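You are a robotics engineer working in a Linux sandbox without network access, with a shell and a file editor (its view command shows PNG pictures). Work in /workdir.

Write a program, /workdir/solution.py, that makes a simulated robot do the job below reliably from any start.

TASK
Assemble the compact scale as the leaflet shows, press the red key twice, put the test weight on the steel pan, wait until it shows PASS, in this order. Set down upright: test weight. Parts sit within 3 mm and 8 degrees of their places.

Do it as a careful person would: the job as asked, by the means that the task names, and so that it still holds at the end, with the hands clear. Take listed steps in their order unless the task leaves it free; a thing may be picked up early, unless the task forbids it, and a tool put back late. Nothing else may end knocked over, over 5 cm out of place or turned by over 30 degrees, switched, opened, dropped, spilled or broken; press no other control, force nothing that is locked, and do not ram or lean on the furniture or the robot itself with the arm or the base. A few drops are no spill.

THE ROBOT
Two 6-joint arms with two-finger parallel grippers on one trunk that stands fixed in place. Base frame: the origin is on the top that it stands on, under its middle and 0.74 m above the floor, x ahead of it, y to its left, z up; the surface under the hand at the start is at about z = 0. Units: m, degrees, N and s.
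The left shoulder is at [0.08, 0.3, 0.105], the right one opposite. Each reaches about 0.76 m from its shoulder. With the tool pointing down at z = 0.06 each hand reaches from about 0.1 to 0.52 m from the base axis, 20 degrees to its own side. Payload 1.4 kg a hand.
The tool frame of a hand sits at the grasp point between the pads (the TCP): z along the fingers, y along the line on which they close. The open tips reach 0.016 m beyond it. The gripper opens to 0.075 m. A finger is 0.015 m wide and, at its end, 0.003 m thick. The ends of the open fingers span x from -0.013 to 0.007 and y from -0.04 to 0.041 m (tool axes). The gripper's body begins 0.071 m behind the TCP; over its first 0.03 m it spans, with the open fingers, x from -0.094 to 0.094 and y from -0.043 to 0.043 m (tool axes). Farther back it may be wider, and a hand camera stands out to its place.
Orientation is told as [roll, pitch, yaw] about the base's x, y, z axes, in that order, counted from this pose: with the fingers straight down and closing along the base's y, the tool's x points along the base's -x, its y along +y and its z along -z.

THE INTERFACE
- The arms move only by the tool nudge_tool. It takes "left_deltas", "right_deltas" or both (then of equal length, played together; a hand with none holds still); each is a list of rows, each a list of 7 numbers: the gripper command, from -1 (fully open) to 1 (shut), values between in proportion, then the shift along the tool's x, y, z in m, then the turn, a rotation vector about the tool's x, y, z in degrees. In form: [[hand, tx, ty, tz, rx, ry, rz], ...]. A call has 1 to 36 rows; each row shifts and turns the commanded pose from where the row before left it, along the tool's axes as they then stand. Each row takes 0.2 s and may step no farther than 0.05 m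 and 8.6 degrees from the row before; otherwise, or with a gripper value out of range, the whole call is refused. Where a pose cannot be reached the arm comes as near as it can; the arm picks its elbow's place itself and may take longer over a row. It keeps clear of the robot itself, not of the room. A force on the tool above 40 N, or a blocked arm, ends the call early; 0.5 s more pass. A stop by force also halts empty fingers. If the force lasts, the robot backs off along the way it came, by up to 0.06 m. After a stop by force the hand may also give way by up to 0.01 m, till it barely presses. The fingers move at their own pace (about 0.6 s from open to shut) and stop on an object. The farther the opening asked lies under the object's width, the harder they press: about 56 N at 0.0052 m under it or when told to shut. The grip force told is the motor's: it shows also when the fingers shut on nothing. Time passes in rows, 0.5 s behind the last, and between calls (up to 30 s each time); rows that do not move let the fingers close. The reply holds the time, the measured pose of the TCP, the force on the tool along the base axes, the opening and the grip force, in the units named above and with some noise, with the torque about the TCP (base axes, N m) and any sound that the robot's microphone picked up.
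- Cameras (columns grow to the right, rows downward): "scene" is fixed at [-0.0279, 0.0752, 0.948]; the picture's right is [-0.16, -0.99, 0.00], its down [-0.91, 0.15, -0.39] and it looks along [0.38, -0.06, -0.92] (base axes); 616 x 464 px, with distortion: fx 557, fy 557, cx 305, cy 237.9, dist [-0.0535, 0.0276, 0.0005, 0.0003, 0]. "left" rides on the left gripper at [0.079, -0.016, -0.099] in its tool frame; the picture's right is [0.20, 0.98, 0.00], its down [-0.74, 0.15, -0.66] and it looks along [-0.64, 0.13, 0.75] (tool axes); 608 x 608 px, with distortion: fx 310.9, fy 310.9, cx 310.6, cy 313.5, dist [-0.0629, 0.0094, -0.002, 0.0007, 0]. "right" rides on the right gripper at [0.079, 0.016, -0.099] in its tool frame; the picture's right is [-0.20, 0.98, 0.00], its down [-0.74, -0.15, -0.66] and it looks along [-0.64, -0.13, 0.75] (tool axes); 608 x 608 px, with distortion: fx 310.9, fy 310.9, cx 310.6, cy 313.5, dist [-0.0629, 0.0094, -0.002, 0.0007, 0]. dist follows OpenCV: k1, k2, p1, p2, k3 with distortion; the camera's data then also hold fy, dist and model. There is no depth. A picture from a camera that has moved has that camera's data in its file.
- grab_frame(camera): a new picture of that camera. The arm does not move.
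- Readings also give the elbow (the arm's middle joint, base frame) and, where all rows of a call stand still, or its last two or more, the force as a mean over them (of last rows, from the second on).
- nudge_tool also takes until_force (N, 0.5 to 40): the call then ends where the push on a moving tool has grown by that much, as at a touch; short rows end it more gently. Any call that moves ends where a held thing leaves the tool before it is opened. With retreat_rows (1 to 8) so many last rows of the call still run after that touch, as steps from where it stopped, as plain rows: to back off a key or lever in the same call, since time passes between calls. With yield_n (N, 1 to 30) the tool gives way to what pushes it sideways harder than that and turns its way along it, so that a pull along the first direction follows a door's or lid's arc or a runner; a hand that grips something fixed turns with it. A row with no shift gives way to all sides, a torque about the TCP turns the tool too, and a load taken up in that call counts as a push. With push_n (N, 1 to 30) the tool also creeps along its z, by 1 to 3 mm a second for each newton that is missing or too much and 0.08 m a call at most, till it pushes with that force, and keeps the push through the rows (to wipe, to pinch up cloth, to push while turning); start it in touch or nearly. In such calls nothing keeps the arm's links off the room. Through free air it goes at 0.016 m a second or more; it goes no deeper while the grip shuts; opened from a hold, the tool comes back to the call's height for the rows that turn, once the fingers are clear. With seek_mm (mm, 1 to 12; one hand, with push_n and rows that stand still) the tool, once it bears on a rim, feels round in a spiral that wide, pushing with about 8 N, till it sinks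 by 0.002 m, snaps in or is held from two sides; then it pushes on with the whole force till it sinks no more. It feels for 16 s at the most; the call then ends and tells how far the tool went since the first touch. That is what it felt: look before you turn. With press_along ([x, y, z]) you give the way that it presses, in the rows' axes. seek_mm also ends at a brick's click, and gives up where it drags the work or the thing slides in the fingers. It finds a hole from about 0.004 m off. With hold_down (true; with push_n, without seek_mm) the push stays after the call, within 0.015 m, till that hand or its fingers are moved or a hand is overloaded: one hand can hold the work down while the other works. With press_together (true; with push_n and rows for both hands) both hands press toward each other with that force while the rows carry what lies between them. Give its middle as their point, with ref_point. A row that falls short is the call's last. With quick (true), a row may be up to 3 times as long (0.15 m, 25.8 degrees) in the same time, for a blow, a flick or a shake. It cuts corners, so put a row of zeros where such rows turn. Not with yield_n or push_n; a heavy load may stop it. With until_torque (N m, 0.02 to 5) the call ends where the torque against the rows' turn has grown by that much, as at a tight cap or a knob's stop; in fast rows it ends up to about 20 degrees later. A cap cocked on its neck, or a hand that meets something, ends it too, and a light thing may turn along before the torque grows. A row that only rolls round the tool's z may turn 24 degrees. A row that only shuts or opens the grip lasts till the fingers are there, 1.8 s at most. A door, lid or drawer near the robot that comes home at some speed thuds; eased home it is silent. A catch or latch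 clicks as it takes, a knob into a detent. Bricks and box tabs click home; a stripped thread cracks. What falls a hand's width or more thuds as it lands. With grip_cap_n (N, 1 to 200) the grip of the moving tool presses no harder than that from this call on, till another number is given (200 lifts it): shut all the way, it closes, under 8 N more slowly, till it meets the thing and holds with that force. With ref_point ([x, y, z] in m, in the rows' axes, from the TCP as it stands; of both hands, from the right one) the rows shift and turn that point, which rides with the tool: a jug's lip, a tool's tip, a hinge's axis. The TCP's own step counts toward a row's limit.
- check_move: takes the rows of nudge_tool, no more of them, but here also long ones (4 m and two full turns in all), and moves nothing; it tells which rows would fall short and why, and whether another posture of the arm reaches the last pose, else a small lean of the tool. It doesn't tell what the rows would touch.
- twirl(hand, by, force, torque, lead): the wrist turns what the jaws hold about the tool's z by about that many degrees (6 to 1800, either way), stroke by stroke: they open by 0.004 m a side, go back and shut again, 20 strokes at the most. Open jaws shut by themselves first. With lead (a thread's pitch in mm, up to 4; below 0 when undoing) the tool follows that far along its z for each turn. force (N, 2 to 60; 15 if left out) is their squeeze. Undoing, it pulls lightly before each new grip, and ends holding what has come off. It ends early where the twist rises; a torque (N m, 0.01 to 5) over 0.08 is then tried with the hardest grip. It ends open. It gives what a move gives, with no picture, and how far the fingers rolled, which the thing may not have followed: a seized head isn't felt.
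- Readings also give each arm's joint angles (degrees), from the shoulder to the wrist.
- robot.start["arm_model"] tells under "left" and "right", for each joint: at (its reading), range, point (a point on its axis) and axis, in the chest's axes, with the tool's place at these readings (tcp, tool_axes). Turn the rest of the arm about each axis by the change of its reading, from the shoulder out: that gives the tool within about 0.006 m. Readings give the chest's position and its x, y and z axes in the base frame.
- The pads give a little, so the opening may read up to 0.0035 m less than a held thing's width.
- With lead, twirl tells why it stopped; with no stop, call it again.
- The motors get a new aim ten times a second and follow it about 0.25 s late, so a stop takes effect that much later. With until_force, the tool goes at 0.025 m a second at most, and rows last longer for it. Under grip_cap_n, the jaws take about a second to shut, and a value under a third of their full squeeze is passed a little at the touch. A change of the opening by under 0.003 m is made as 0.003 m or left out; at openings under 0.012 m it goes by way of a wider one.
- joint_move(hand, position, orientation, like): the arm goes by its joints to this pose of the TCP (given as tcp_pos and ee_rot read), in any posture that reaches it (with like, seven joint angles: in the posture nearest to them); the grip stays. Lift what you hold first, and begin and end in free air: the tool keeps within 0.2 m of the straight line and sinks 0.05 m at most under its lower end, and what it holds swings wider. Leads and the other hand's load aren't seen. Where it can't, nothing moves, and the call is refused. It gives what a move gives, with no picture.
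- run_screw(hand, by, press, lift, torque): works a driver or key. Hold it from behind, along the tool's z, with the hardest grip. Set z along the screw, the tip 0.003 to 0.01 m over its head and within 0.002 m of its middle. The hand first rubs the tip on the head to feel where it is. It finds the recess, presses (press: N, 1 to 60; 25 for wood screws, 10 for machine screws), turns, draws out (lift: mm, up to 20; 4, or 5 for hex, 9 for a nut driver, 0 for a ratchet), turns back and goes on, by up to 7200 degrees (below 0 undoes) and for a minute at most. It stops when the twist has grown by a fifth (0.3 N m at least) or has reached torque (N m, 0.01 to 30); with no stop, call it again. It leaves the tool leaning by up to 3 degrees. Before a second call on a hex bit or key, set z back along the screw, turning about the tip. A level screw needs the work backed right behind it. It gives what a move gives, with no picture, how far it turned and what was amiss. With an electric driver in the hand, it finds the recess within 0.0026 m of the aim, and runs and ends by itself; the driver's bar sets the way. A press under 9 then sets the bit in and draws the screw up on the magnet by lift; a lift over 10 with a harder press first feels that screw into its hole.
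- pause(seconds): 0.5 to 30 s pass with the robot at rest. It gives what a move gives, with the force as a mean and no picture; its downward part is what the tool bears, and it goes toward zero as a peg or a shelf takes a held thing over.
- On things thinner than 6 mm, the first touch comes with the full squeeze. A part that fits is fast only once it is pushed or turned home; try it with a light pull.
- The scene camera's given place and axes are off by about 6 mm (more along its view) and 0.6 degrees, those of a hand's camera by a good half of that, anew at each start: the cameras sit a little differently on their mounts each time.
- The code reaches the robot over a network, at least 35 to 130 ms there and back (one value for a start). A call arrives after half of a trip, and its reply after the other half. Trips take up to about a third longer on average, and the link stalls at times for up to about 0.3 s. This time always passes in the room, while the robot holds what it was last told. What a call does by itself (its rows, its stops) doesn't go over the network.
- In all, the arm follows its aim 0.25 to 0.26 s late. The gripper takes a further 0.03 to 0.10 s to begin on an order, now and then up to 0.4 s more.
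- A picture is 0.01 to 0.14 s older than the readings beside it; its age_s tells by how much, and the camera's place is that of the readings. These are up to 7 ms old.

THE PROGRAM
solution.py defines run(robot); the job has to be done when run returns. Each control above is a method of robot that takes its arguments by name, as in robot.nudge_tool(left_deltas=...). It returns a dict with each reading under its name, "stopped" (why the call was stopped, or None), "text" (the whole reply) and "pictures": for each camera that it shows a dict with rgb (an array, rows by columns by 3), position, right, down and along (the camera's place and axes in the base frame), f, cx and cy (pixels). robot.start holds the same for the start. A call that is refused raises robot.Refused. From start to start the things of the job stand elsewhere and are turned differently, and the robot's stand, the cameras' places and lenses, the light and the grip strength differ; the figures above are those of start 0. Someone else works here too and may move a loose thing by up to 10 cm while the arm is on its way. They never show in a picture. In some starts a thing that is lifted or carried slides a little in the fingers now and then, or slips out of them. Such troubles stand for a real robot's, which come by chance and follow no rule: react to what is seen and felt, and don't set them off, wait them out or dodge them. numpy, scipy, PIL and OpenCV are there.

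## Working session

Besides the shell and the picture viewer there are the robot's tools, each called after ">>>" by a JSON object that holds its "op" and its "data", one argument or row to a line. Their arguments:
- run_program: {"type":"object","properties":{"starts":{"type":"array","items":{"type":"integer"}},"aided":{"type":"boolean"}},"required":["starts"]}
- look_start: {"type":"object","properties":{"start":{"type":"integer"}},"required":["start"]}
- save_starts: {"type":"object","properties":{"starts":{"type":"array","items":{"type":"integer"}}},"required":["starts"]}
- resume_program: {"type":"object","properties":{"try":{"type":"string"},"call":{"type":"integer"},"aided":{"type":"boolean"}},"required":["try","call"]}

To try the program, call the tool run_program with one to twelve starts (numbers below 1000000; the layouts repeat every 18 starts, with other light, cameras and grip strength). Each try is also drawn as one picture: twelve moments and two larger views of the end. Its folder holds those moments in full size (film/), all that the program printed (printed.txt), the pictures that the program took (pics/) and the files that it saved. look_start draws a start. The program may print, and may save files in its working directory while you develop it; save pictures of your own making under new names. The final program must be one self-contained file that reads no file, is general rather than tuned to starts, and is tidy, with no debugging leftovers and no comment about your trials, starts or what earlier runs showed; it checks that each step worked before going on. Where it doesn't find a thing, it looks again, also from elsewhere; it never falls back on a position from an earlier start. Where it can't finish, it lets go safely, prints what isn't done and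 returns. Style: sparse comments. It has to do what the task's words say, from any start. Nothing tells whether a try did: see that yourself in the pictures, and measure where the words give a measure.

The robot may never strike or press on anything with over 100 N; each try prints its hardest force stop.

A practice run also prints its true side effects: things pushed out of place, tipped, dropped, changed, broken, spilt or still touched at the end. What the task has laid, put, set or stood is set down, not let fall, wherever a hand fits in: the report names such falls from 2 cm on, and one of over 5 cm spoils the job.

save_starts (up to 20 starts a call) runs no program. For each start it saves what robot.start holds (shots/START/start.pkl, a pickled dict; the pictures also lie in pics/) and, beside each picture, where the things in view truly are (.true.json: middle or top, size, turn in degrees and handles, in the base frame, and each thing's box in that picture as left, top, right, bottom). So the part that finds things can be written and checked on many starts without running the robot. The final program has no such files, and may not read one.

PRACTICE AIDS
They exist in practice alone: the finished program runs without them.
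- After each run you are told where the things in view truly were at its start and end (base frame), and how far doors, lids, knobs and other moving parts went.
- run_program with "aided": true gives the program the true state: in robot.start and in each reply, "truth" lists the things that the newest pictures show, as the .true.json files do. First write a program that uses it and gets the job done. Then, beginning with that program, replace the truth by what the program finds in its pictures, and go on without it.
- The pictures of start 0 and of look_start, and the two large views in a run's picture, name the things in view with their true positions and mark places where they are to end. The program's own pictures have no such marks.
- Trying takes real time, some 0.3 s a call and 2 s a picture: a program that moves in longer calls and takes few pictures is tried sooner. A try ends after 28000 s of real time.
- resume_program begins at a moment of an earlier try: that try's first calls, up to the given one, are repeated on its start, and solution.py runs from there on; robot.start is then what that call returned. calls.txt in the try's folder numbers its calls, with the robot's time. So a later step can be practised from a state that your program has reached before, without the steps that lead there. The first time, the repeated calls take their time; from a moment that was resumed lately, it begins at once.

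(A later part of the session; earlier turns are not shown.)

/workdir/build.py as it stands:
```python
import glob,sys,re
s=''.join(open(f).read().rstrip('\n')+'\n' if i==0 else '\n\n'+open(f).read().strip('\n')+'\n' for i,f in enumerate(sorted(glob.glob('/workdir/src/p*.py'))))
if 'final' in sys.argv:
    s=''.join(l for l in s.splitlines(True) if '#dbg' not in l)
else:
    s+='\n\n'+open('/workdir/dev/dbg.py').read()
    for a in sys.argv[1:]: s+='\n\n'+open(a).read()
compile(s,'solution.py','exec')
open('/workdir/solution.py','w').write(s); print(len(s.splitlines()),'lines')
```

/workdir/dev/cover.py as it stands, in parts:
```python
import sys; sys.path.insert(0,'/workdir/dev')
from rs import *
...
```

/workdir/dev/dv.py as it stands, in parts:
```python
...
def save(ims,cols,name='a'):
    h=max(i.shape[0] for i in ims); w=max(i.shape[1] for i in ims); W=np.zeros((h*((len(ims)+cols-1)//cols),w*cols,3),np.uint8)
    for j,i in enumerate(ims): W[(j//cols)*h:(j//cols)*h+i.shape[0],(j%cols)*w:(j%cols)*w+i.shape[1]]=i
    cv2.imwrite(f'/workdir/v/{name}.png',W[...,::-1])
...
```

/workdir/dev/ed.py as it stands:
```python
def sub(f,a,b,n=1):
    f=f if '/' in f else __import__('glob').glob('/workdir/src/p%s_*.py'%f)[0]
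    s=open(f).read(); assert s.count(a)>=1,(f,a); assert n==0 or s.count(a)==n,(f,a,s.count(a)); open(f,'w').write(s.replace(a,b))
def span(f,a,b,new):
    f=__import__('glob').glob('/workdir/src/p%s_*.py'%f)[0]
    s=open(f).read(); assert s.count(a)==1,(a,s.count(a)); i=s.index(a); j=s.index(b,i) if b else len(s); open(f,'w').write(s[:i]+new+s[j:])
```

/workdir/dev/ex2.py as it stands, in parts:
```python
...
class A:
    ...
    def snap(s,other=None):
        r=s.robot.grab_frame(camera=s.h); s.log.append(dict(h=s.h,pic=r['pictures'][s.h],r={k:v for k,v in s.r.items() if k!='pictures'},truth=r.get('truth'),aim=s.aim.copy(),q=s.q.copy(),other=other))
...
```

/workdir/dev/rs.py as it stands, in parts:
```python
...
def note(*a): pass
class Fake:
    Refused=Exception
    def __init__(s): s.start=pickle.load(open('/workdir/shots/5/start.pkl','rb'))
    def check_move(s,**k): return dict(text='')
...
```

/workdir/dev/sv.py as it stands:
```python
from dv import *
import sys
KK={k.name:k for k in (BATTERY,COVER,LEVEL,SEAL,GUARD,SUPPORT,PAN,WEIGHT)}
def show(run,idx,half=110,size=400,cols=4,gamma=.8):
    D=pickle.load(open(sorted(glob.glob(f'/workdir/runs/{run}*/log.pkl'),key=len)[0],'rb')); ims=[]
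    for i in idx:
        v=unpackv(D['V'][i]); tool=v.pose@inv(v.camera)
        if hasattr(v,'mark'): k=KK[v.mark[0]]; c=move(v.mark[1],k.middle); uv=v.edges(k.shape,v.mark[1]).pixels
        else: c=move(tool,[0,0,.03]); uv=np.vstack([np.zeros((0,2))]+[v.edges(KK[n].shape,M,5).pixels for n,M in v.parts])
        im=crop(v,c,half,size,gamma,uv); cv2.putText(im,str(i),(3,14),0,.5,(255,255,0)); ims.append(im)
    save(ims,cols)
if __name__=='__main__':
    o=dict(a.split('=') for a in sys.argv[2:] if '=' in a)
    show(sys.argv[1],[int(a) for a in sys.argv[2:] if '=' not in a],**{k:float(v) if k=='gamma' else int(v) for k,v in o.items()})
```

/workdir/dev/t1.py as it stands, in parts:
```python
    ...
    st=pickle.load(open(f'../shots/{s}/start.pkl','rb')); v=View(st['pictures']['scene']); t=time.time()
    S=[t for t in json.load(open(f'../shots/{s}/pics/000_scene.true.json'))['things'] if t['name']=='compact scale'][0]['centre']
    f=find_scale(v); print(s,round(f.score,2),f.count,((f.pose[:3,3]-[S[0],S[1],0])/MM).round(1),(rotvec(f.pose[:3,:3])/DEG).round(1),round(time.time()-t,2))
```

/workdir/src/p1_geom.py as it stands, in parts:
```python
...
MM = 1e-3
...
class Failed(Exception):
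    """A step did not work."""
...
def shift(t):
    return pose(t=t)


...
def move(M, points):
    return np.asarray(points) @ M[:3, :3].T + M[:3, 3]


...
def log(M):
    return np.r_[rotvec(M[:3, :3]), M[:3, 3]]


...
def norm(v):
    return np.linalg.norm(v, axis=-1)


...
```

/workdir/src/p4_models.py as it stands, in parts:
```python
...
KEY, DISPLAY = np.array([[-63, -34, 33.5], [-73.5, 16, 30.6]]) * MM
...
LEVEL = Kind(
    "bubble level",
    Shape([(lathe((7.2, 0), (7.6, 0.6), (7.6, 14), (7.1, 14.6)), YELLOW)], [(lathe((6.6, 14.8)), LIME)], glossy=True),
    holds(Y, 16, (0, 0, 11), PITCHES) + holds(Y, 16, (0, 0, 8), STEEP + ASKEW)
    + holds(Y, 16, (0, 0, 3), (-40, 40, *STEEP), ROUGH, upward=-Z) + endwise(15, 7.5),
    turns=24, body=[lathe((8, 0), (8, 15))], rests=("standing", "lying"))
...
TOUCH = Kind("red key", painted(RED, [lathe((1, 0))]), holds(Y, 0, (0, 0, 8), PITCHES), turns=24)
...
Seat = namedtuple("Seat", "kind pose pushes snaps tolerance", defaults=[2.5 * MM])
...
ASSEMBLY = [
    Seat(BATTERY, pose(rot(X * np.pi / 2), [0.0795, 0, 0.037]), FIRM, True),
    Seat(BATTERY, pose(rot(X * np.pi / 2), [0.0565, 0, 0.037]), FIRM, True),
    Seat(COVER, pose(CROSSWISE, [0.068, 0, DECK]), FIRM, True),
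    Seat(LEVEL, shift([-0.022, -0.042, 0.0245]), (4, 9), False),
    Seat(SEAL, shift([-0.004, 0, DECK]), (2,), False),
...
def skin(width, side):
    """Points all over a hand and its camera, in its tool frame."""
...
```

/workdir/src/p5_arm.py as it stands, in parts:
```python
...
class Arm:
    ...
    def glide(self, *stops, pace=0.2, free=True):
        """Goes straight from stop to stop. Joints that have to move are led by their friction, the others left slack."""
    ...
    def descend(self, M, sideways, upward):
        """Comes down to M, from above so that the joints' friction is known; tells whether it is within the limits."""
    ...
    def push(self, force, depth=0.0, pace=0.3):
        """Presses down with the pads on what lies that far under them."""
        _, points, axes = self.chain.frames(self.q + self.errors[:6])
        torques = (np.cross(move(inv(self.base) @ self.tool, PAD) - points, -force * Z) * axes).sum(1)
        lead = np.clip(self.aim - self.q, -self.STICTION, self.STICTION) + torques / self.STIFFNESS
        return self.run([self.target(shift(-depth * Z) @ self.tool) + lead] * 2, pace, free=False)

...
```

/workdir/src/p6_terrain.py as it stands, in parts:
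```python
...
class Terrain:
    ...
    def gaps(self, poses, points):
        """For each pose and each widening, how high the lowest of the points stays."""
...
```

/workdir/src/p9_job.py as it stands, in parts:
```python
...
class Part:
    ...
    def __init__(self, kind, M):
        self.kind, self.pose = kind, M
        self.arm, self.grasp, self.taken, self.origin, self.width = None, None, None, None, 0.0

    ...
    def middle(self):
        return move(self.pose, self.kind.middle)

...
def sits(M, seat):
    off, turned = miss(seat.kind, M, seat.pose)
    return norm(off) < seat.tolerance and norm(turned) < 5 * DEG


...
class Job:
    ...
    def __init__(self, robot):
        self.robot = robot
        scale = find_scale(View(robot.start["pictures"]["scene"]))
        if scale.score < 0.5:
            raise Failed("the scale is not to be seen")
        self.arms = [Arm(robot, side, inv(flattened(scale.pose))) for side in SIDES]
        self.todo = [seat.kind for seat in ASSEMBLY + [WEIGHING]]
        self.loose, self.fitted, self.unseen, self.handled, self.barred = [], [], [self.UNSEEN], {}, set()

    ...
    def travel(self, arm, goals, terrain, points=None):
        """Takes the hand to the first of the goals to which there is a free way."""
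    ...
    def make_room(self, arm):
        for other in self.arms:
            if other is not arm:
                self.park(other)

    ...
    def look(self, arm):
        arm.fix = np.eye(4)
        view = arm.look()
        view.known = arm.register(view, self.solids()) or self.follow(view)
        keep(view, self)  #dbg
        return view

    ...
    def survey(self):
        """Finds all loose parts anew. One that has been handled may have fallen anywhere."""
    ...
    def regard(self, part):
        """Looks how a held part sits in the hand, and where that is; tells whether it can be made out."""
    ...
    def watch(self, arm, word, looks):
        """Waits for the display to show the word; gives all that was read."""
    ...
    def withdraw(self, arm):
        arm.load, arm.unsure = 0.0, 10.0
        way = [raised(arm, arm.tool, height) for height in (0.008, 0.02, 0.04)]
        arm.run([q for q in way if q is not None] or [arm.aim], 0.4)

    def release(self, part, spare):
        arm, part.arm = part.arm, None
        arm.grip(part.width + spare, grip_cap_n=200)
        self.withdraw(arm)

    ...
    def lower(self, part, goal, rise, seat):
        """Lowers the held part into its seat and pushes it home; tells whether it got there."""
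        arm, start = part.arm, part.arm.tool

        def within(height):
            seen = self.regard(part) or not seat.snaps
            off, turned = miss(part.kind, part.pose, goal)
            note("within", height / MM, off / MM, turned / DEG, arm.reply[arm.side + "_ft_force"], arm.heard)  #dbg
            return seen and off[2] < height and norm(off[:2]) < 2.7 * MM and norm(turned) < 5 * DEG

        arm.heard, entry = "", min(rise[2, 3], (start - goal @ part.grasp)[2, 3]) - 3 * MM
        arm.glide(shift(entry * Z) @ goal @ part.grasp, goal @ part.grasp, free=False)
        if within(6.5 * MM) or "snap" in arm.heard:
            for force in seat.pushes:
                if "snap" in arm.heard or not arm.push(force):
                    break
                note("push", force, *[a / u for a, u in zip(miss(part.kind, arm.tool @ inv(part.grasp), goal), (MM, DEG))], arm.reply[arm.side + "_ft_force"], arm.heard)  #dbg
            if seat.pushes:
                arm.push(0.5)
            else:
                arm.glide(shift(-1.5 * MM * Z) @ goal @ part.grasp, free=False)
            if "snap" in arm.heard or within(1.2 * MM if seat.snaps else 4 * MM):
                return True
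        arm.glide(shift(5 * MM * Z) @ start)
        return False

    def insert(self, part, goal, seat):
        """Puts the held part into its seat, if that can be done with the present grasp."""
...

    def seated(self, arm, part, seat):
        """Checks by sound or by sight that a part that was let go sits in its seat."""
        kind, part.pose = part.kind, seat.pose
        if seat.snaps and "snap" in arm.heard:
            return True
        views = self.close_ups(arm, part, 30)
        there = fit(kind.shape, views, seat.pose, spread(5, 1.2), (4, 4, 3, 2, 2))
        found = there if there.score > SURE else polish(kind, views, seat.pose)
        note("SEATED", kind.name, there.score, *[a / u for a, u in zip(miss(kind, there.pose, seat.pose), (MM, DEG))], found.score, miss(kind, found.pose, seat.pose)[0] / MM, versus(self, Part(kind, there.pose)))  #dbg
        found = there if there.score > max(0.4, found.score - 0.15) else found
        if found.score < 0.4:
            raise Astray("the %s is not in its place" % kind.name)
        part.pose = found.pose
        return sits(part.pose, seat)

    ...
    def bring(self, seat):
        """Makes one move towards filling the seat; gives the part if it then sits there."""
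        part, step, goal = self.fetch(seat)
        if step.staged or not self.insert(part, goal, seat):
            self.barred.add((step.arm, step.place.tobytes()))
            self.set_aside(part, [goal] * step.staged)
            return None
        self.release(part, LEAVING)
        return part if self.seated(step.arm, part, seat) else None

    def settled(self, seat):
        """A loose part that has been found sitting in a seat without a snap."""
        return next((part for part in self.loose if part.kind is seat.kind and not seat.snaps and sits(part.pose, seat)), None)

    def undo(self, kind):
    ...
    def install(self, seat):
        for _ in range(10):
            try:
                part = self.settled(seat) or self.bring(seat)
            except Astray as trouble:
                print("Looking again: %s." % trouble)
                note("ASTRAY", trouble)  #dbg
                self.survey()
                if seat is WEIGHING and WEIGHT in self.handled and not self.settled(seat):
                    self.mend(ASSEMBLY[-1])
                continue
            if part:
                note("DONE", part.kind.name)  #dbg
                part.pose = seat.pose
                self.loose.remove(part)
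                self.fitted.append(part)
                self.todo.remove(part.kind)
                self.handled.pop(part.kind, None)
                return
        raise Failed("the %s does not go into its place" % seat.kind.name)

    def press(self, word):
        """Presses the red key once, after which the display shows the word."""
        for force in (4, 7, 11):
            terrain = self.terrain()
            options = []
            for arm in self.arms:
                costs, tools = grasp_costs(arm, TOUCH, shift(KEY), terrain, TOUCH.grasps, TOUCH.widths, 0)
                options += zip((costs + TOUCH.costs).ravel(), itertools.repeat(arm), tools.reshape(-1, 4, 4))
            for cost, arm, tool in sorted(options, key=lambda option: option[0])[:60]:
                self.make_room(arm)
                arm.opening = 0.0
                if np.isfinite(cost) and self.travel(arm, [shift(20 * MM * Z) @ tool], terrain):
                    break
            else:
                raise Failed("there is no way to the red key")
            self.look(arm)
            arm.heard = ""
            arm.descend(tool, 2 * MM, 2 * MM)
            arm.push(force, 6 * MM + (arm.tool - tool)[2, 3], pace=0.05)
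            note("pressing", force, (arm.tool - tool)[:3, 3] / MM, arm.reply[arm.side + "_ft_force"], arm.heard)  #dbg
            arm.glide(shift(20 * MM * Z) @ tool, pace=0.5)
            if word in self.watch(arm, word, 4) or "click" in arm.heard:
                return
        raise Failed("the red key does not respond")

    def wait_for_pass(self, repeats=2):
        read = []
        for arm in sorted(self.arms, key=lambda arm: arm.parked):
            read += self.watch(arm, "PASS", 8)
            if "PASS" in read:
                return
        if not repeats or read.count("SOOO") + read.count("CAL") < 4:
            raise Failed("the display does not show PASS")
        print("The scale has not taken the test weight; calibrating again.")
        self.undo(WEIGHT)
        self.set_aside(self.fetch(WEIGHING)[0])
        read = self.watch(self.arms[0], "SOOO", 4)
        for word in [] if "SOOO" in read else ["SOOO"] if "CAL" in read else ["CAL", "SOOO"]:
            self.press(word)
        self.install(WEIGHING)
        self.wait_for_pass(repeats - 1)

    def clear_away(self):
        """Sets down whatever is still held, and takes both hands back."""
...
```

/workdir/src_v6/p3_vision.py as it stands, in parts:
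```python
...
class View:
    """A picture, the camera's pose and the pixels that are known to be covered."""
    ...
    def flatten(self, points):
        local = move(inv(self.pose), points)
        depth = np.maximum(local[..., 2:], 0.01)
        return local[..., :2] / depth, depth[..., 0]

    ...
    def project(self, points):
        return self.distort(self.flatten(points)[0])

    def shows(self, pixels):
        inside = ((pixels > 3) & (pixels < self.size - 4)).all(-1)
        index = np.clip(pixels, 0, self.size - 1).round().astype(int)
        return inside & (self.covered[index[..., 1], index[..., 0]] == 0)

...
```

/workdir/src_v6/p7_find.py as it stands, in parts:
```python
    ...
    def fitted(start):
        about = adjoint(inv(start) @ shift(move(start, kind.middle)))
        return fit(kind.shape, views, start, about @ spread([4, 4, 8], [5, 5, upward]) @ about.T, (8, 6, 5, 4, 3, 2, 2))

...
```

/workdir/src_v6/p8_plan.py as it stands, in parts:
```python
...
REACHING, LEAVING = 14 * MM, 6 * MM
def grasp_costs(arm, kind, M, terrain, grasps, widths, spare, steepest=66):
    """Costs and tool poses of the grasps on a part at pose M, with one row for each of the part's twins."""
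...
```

View /workdir/v/leaf0.png

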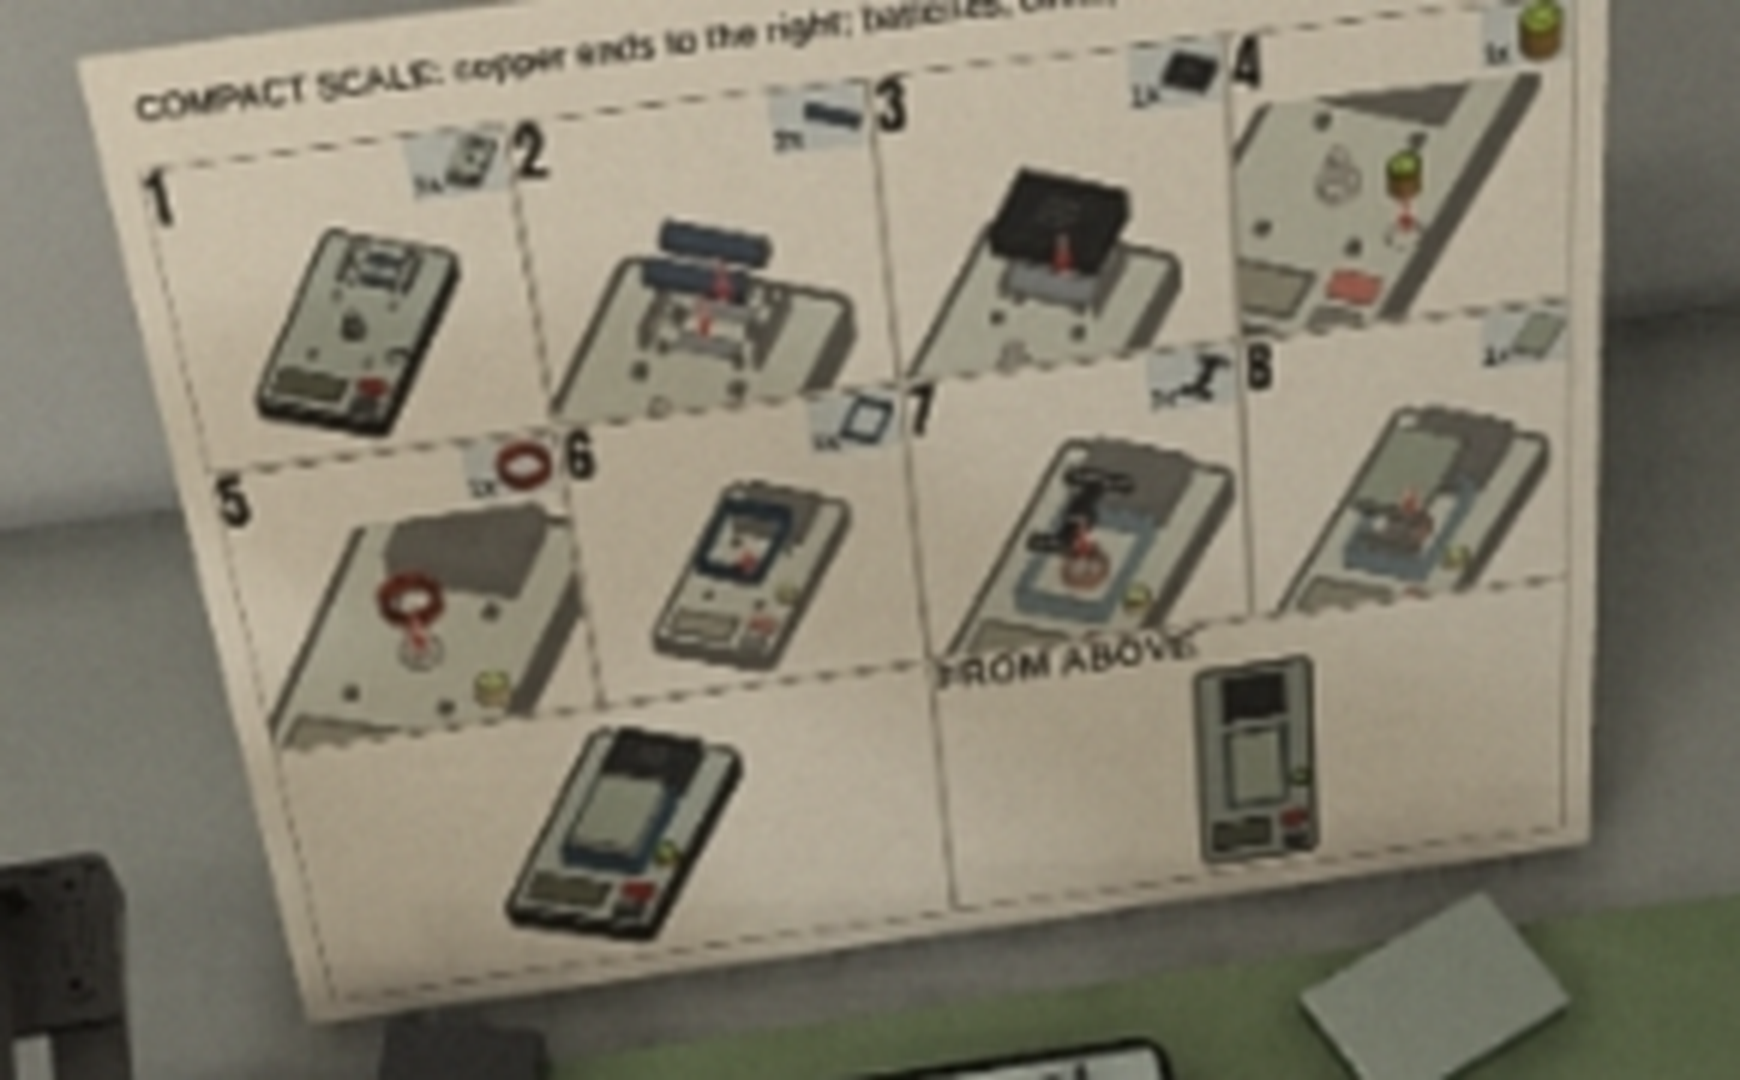

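```bash
cd /workdir; for f in $(grep -l "push" runs/01*/log.txt runs/02[0-2]*/log.txt); do awk -v f=$f '/ PLAN /{k=$4} k=="bubble" && /push|within|SEATED/{print f, $0}' $f; done | cut -c1-170 | head -40; for f in runs/026_start12 runs/028_start16 runs/039_start57; do awk '/ PLAN /{k=$4} k=="bubble" && /PLAN|push|within|SEATED/{print $0}' $f/log.txt | cut -c1-170; done
```

```text
runs/011_start8/log.txt c237 v66 push 4 [1.1 0.9 0.3] [0.1 -0.2 0.0]  [0.4 -0.6 5.5] None
runs/011_start8/log.txt c238 v66 push 8 [0.8 1.2 -0.6] [0.2 -0.3 0.0]  [1.7 -1.6 9.9] None
runs/011_start8/log.txt c239 v66 push 14 [0.6 1.8 -2.6] [0.2 -0.5 0.0]  [-0.5 2.7 14.2] None
runs/011_start8/log.txt c240 v66 push 20 [0.8 1.9 -3.4] [0.4 -0.5 0.0]  [1.4 0.1 19.7] None
runs/011_start8/log.txt c241 v66 push 27 [-0.4 3.5 -5.9] [0.8 -0.3 0.0]  [0.1 1.1 26.9] None
runs/011_start8/log.txt c251 v69 SEATED bubble level 0.72 [-0.1 -0.2 0.1] [-0.6 0.7 0.0] err[-0.1 -0.2 0.6] tilt 0
runs/014_start8/log.txt c300 v64 push 4 [-0.6 -0.9 8.1] [-0.4 -0.1 -0.0] [0.6 0.8 8.0] None
runs/014_start8/log.txt c301 v64 push 8 [-0.2 -0.8 7.3] [-0.5 -0.3 -0.0] [0.2 -1.0 11.1] None
runs/014_start8/log.txt c302 v64 push 14 [-0.5 -0.2 6.0] [-0.6 -0.5 -0.0] [-1.4 2.1 16.2] None
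runs/014_start8/log.txt c303 v64 push 20 [-0.3 0.5 4.1] [-0.3 -0.4 -0.0] [-0.5 0.0 22.0] None
runs/014_start8/log.txt c304 v64 push 27 [-1.3 2.4 -3.6] [0.5 0.1 0.0] [-0.2 0.9 26.7] None
runs/014_start8/log.txt c314 v67 SEATED bubble level 0.04 [0.8 0.4 0.5] [-0.5 -0.4 0.0] err[8.8 -2.6 -1.0] tilt 53
runs/016_start2/log.txt c290 v65 push 4 [0.5 -0.7 -1.5] [0.1 -0.6 -0.0] [-2.6 -2.4 2.3] None
runs/016_start2/log.txt c291 v65 push 8 [0.9 -0.6 -2.1] [0.2 -0.8 -0.0] [2.2 1.6 9.7] None
runs/016_start2/log.txt c292 v65 push 12 [1.1 -0.7 -2.5] [0.2 -0.9 -0.0] [3.0 1.6 13.1] None
runs/016_start2/log.txt c293 v65 push 17 [0.8 -1.1 -3.4] [0.2 -1.0 -0.0] [1.3 0.9 17.4] None
runs/016_start2/log.txt c294 v65 push 23 [0.7 -1.3 -4.0] [0.1 -0.9 -0.0] [1.3 0.6 23.5] None
runs/016_start2/log.txt c296 v66 pushed -0.58
runs/016_start2/log.txt c304 v68 SEATED bubble level 0.76 [0.6 -0.0 0.7] [-0.5 0.1 0.0] err[1.6 -0.0 0.2] tilt 0
runs/022_start3/log.txt c201 v49 within 6.50 [-0.2 -0.4 2.7] [-0.0 -0.8 -0.0] [3.5 -0.4 2.4] 
runs/022_start3/log.txt c202 v49 push 4 [0.7 0.7 -1.6] [0.3 -1.1 -0.0] [0.2 0.4 3.8] 
runs/022_start3/log.txt c203 v49 push 9 [1.1 1.2 -2.4] [0.3 -1.4 -0.0] [-0.1 -0.5 10.4] 
runs/022_start3/log.txt c205 v50 within 2.50 [1.0 0.3 -0.9] [0.0 -1.9 -0.0] [1.1 -1.1 4.0] 
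runs/022_start3/log.txt c213 v52 SEATED bubble level 0.74 [0.1 -0.0 0.6] [-0.1 0.0 0.0] 0.74 [0.0 0.0 0.9] [-0.1 -0.0 0.0] err[0.1 -0.0 0.6] tilt 0
c172 v44 PLAN bubble level left 0.25 False 0.02 [-22.0 -42.0 24.5] [-0.0 0.0 -1.0]
c194 v50 within 6.50 [0.3 0.1 3.6] [-0.1 -0.1 -0.0] [0.4 -3.5 2.1] 
c195 v50 push 4 [0.6 1.0 2.9] [-0.0 0.0 -0.0] [-1.0 1.1 1.8] 
c196 v50 push 9 [0.8 1.5 -1.4] [0.4 0.2 0.0] [-1.8 1.6 6.9] snap
c291 v79 PLAN bubble level left 0.13 False 16.00 14.00 [-21.5 -42.0 48.0] [0.0 -0.0 -1.0]
c311 v85 within 6.50 [0.5 -0.2 0.5] [-0.2 -1.5 0.0] [1.3 -0.3 2.3] 
c312 v85 push 4 [0.8 0.2 0.1] [-0.1 -1.5 0.0] [1.4 0.2 5.7] 
c313 v85 push 9 [0.6 0.4 -2.0] [0.1 -1.5 0.0] [1.2 -0.8 9.0] snap
c194 v49 PLAN bubble level left 0.13 False 16.00 14.00 [-21.5 -42.0 48.0] [-0.0 0.0 -1.0]
c215 v55 within 6.50 [0.1 -0.3 2.7] [-0.1 -1.0 0.0] [0.0 0.1 0.5] 
c216 v55 push 4 [0.9 0.7 -0.4] [0.2 -1.2 0.0] [1.5 -1.7 7.1] 
c217 v55 push 9 [1.6 0.5 -2.1] [0.2 -1.3 0.0] [-1.6 1.5 8.0] snap
c226 v57 SEATED bubble level 0.72 [-0.1 -0.1 -0.1] [-0.4 0.3 0.0] 0.72 [-0.1 -0.1 -0.2] err[-0.1 -0.1 0.9] tilt 0
```

```bash
cd /workdir/dev; cat > /tmp/a.py <<'E'
import sys; sys.path.insert(0,'/workdir/dev')
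from rs import *
import json
ims=[]
for f in sorted(glob.glob('/workdir/shots/*/start.pkl')):
    s=pickle.load(open(f,'rb'))
    tr=json.load(open(f.replace('start.pkl','pics/000_scene.true.json')))['things']
    L=[t for t in tr if t['name']=='leaflet'][0]; c=np.array(L['centre'])
    for cam in ('scene','left','right'):
        v=View(s['pictures'][cam])
        p=c+np.array([[.05,y,.115] for y in (-.15,0,.15)]); uv=v.project(p)
        if v.shows(uv).all(): print(f,cam,uv.round().tolist())
E
python3 /tmp/a.py; ls /workdir/runs | head -20; ls /workdir/runs/002*/pics | head -30
```

```text
/workdir/shots/10/start.pkl scene [[451.0, 47.0], [366.0, 30.0], [283.0, 14.0]]
/workdir/shots/3/start.pkl scene [[592.0, 166.0], [519.0, 118.0], [458.0, 78.0]]
/workdir/shots/48/start.pkl scene [[542.0, 126.0], [466.0, 74.0], [395.0, 26.0]]
/workdir/shots/9/start.pkl scene [[463.0, 125.0], [400.0, 97.0], [338.0, 69.0]]
002_start0
003_start6
004_start1
005_start1
006_start2
007_start10
007_start15
007_start8
008_start1
009_start0
009_start5
010_start11
010_start14
010_start15
010_start4
010_start5
010_start6
011_start8
012_start2
012_start8
000_left.json
000_left.png
000_right.json
000_right.png
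000_scene.json
000_scene.png
006_left.json
006_left.png
009_left.json
009_left.png
011_left.json
011_left.png
013_left.json
013_left.png
017_left.json
017_left.png
019_left.json
019_left.png
021_left.json
021_left.png
024_left.json
024_left.png
027_left.json
027_left.png
030_left.json
030_left.png
```

```bash
cd /workdir/dev; cat > /tmp/a.py <<'E'
import sys; sys.path.insert(0,'/workdir/dev')
from rs import *
import json
best=[]
for f in sorted(glob.glob('/workdir/runs/03[89]*/log.pkl')):
    D=pickle.load(open(f,'rb'))
    L=[t for V in D['V'][:20] for t in V['truth'] or [] if t['name']=='leaflet']
    if not L: continue
    c=np.array(L[0]['centre'])-D['S']
    p=c+np.array([[.05,y,.115] for y in (-.17,-.08,0,.05)])
    for i,d in enumerate(D['V']):
        v=View.__new__(View); v.__dict__=dict(d); v.covered=np.zeros((608,608),np.uint8)
        uv=v.project(p); fl,dep=v.flatten(p)
        if v.shows(uv).all() and dep.min()>.03 and norm(fl).max()<1.5: best.append((norm(uv[0]-uv[-1]),f,i,p))
best.sort(key=lambda b:-b[0]); print(len(best),[b[:3] for b in best[:5]])
ims=[]
for s in ('10','3','48','9'):
    v=View(pickle.load(open(f'/workdir/shots/{s}/start.pkl','rb'))['pictures']['scene'])
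    ims.append(cv2.resize(v.image[:200,216:].astype(np.uint8),None,fx=2.2,fy=2.2,interpolation=cv2.INTER_CUBIC))
save(ims,2)
E
python3 /tmp/a.py
```

```text
118 [(np.float64(255.08601484957643), '/workdir/runs/038_start60/log.pkl', 63), (np.float64(232.82805576735893), '/workdir/runs/038_start56/log.pkl', 74), (np.float64(228.56371875595346), '/workdir/runs/038_start61/log.pkl', 77), (np.float64(224.99345789833214), '/workdir/runs/038_start55/log.pkl', 181), (np.float64(222.25519077344993), '/workdir/runs/039_start62/log.pkl', 94)]
```

View /workdir/v/a.png

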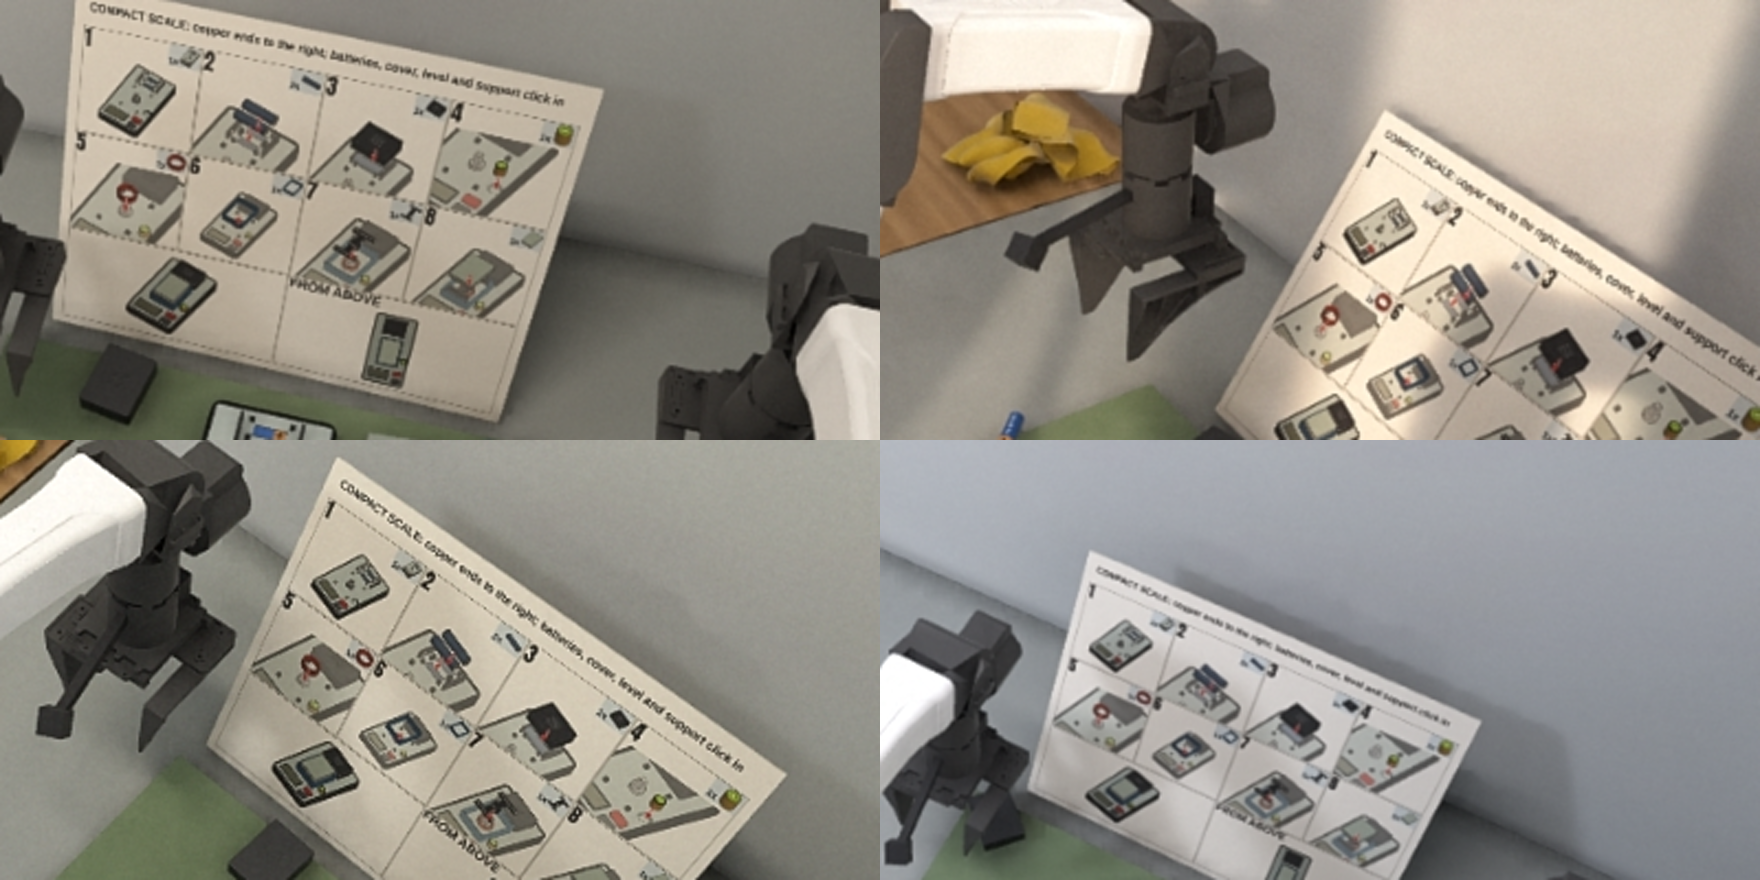

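```bash
cd /workdir; cat > solution.py <<'E'
import numpy as np, cv2
def show(r, tag):
    print(tag, r['t'], 'width', r['left_width'], 'grip', r['left_grasp_force'], 'pos', r['left_tcp_pos'], 'F', r['left_ft_force'], r.get('heard'))
    for t in r.get('truth') or []:
        if t['name'] in ('compact scale', 'bubble level'): print('   ', t['name'], t['centre'], t.get('tilt'))
def run(robot):
    show(robot.start, 'start'); print(robot.start['text'][:1500])
    for cam in ('left', 'scene'):
        r = robot.grab_frame(camera=cam)
        for t in r.get('truth') or []:
            if t['name'] in ('compact scale', 'bubble level'): print('   ', t['name'], t['centre'], t.get('tilt'))
    show(robot.pause(seconds=1), 'pause')
E
```

```text
(no output)
```

>>> {"op": "resume_program", "data": {
  "try": "039_start64",
  "call": 193,
  "aided": true
}}

```text
start 64: the program ran to its end; ended at 289 s after 3 calls; force stops 0; side effects: cs base is still touched; cs level is still touched; picture: runs/040_start64/film.png
truly, at the start (base frame, m): dust seal middle [0.227, 0.293, 0.011], turned 145.0 degrees; steel pan middle [0.454, -0.068, 0.014], turned -176.0 degrees; pan guard middle [0.445, -0.158, 0.018], turned -94.0 degrees; penlight battery middle [0.383, 0.3, 0.016], turned -84.0 degrees; penlight battery middle [0.25, 0.25, 0.016], turned 176.0 degrees; battery cover middle [0.47, 0.196, 0.018], turned -10.0 degrees; bubble level middle [0.239, 0.172, 0.017], turned -71.0 degrees; pan support middle [0.335, -0.13, 0.016], turned -83.0 degrees; red key middle [0.305, 0.018, 0.031], slid to -0.0 (shut 0.0, open 0.002); test weight middle [0.27, -0.2, 0.042], turned -25.0 degrees; steel pan top [0.454, -0.068, 0.019], turned -176.0 degrees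; compact scale middle [0.368, 0.052, 0.03], turned -90.0 degrees; scale job board middle [0.368, 0.052, 0.012], turned -90.0 degrees; grey key middle [0.282, 0.018, 0.031], slid to -0.0 (shut 0.0, open 0.002); leaflet middle [0.622, 0.066, 0.133], turned -91.0 degrees
truly, at the end (base frame, m): steel pan middle [0.454, -0.068, 0.014], turned -176.0 degrees; pan guard middle [0.445, -0.158, 0.018], turned -94.0 degrees; battery cover middle [0.435, 0.056, 0.052], turned -90.0 degrees; bubble level middle [0.345, 0.014, 0.057], turned -90.0 degrees; pan support middle [0.335, -0.13, 0.016], turned -83.0 degrees; red key middle [0.304, 0.021, 0.054], slid to -0.0 (shut 0.0, open 0.002); test weight middle [0.27, -0.2, 0.042], turned -25.0 degrees; steel pan top [0.454, -0.068, 0.019], turned -176.0 degrees; compact scale middle [0.367, 0.054, 0.044], turned -90.0 degrees; grey key middle [0.281, 0.021, 0.054], slid to -0.0 (shut 0.0, open 0.002); scale job board middle [0.368, 0.052, 0.012], turned -90.0 degrees; leaflet middle [0.622, 0.066, 0.133], turned -91.0 degrees
truly, parts that move: red key slides from 0 (shut) to 2 (open) mm: -0 at the start, -0 to -0 on the way, -0 at the end; grey key slides from 0 (shut) to 2 (open) mm: -0 at the start, -0 to -0 on the way, -0 at the end
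start 287.3 width 0.0217 grip 0.1 pos [0.3473, 0.0276, 0.078] F [-1.3, 2.2, -3.5] None
    bubble level [0.345, 0.014, 0.056] 16
    compact scale [0.367, 0.054, 0.044] 15
t: 287.3
left_tcp_pos: [0.3473, 0.0276, 0.078]
left_ee_rot: [4.4, -4.0, -2.0]
left_ft_force: [-1.3, 2.2, -3.5]
left_moment: [0.01, 0.04, 0.01]
left_width: 0.0217
left_grasp_force: 0.1
left_joint angles: [41.9, 36.3, 0.0, 66.9, 76.6, 95.9, 40.1]
left_elbow: [0.1909, 0.182, 0.318]
right_tcp_pos: [0.3973, -0.2978, 0.1198]
right_ee_rot: [0.5, 1.8, -0.5]
right_ft_force: [-0.3, 0.5, 0.4]
right_moment: [0.03, -0.03, -0.05]
right_width: 0.0749
right_grasp_force: 0.2
right_joint angles: [0.1, 26.3, 0.0, 73.7, 81.8, 89.5, 0.5]
right_elbow: [0.1969, -0.2998, 0.342]
left joints allow a turn about the tool's z of: [160.0, -70.0]
chest position: [-0.0, -0.0002, 0.1051]
chest axes: [[1.0, 0.0, 0.0], [0.0, 1.0, 0.0], [0.0, 0.0, 1.0]]
    bubble level [0.345, 0.014, 0.056] 16
    compact scale [0.367, 0.054, 0.044] 15
    bubble level [0.345, 0.014, 0.056] 16
    compact scale [0.367, 0.054, 0.044] 15
pause 289.2 width 0.0217 grip 0.1 pos [0.3474, 0.0276, 0.078] F [-1.3, 1.6, -3.4] None
    bubble level [0.345, 0.014, 0.057] 16
    compact scale [0.367, 0.054, 0.044] 15
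```

```bash
cd /workdir; ls runs/040_start64/pics; python3 - <<'E'
import cv2,glob,numpy as np
fs=sorted(glob.glob('/workdir/runs/040_start64/pics/*left.png'))
im=cv2.imread(fs[-1]); cv2.imwrite('/workdir/v/a.png',cv2.resize(im[100:420,140:460],None,fx=3,fy=3,interpolation=cv2.INTER_CUBIC))
E
```

```text
223_left.json
223_left.png
224_scene.json
224_scene.png
```

View /workdir/v/a.png

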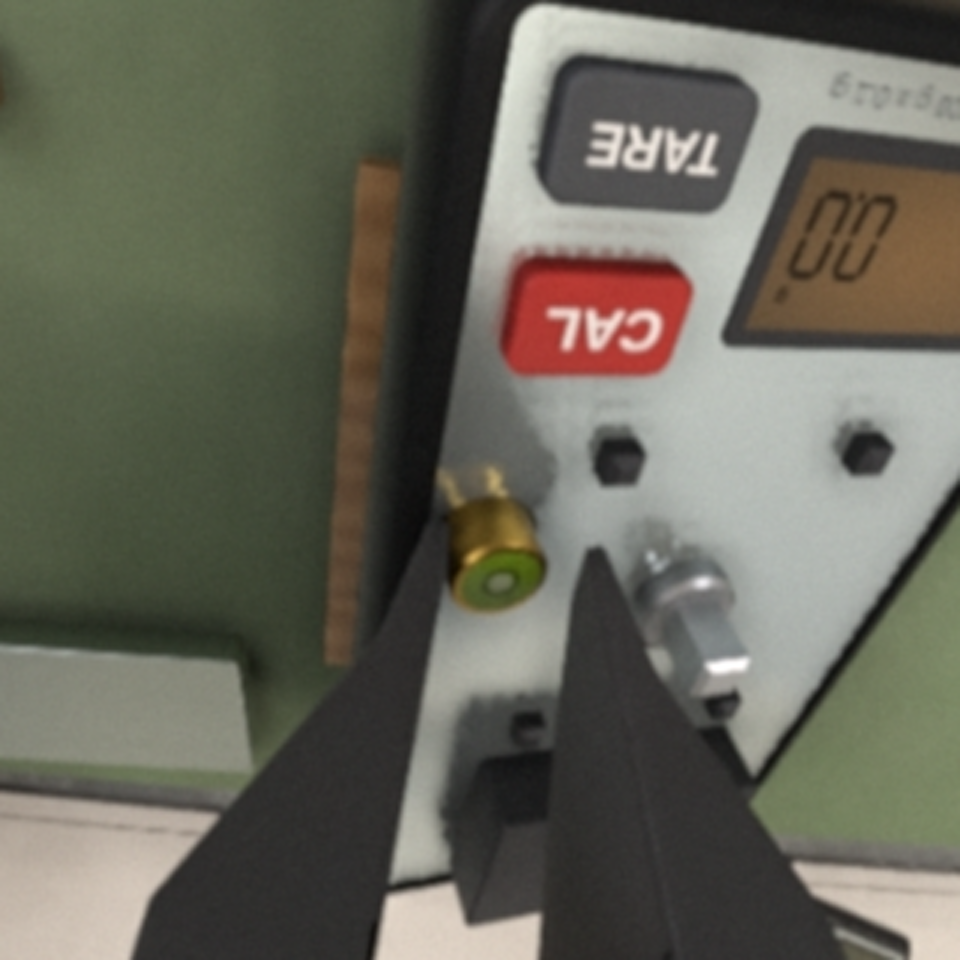

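```bash
cd /workdir/dev; python3 - <<'E'
from ed import *
span('9','    def press(self, word):','    def wait_for_pass','''    def press(self, word):
        """Presses the red key once, after which the display shows the word."""
        for force in (4, 7, 11):
            arm, tool = self.poise(KEY)
            arm.push(force, 6 * MM + (arm.tool - tool)[2, 3], pace=0.05)
            note("pressing", force, (arm.tool - tool)[:3, 3] / MM, arm.reply[arm.side + "_ft_force"], arm.heard)  #dbg
            arm.glide(shift(20 * MM * Z) @ tool, pace=0.5)
            if word in self.watch(arm, word, 4) or "click" in arm.heard:
                return
        raise Failed("the red key does not respond")

''')
sub('9','''    def seated(self, arm, part, seat):
        """Checks by sound or by sight that a part that was let go sits in its seat."""
        kind, part.pose = part.kind, seat.pose
        if seat.snaps and "snap" in arm.heard:
            return True
''','''    def poise(self, point):
        """Holds shut fingertips just above the point; gives the arm and the tool pose that it has aimed at."""
        terrain, options = self.terrain(), []
        for arm in self.arms:
            costs, tools = grasp_costs(arm, TOUCH, shift(point), terrain, TOUCH.grasps, TOUCH.widths, 0)
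            options += zip((costs + TOUCH.costs).ravel(), itertools.repeat(arm), tools.reshape(-1, 4, 4))
        for cost, arm, tool in sorted(options, key=lambda option: option[0])[:60]:
            self.make_room(arm)
            arm.opening = 0.0
            if np.isfinite(cost) and self.travel(arm, [shift(20 * MM * Z) @ tool], terrain):
                self.look(arm)
                arm.heard = ""
                arm.descend(tool, 1.5 * MM, 2 * MM)
                return arm, tool
        raise Failed("the fingertips cannot get to where they have to press")

    def tamp(self, part, seat):
        """Presses on a part that stands in its seat until it snaps in; tells whether it sits there then."""
        top = np.r_[part.middle[:2], move(part.pose, part.kind.corners)[:, 2].max()]
        arm, tool = self.poise(top)
        arm.push(2, 4.5 * MM + (arm.tool - tool)[2, 3])
        for force in FIRM:
            if "snap" in arm.heard or not arm.push(force):
                break
            note("tamp", force, (arm.tool - tool)[:3, 3] / MM, arm.reply[arm.side + "_ft_force"], arm.heard)  #dbg
        arm.push(0.5)
        self.withdraw(arm)
        part.snapped = "snap" in arm.heard
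        return part.snapped or self.seated(arm, part, seat)

    def seated(self, arm, part, seat):
        """Checks by sight that a part that was let go sits in its seat."""
        kind, part.pose = part.kind, seat.pose
''')
sub('9','''        self.release(part, LEAVING)
        return part if self.seated(step.arm, part, seat) else None
''','''        # A finger that rubs on a snapped part would lift the scale.
        arm, terrain = step.arm, self.terrain(part)
        narrow, wide = (terrain.gaps(arm.tool[None], skin(part.width + spare, arm.side))[0, 1] for spare in (LEAVING, REACHING))
        self.release(part, REACHING if wide > min(narrow, MM) - 0.3 * MM else LEAVING)
        note("release", narrow / MM, wide / MM, arm.width / MM)  #dbg
        part.snapped = "snap" in arm.heard
        return part if part.snapped or self.seated(arm, part, seat) else None
''')
sub('9','''        """A loose part that has been found sitting in a seat without a snap."""
        return next((part for part in self.loose if part.kind is seat.kind and not seat.snaps and sits(part.pose, seat)), None)
''','''        """A loose part that has been found sitting in the seat."""
        return next((part for part in self.loose if part.kind is seat.kind and sits(part.pose, seat)), None)
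''')
sub('9','''                part = self.settled(seat) or self.bring(seat)
''','''                part = self.settled(seat) or self.bring(seat)
                if part and seat.snaps and not part.snapped and not self.tamp(part, seat):
                    continue
''')
sub('9','''        self.kind, self.pose = kind, M
''','''        self.kind, self.pose, self.snapped = kind, M, False
''')
sub('9','''            seen = self.regard(part) or not seat.snaps
''','''            seen = self.regard(part) or seat.pushes is not FIRM
''')
sub('9','''within(1.2 * MM if seat.snaps else 4 * MM)''','''within(1.2 * MM if seat.pushes is FIRM else 4 * MM)''')
sub('4','''Seat(LEVEL, shift([-0.022, -0.042, 0.0245]), (4, 9), False)''','''Seat(LEVEL, shift([-0.022, -0.042, 0.0245]), (4, 6), True)''')
E
cat > e_level.py <<'E'
# ---- level only, fine force steps
_FIRM = FIRM
_tamp = Job.tamp
def _tamp2(self, part, seat):
    global FIRM
    FIRM = (4, 6, 8, 9, 10, 11, 12, 14, 16, 19, 23, 27)
    try: return _tamp(self, part, seat)
    finally: FIRM = _FIRM
Job.tamp = _tamp2
def _run(robot):
    job = _STATE["job"] = Job(robot)
    job.survey()
    job.install(ASSEMBLY[3])
    job.seated(job.arms[0], job.fitted[0], ASSEMBLY[3])
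    job.clear_away()
E
cd ..; python3 build.py dev/e_level.py
```

```text
1916 lines
```

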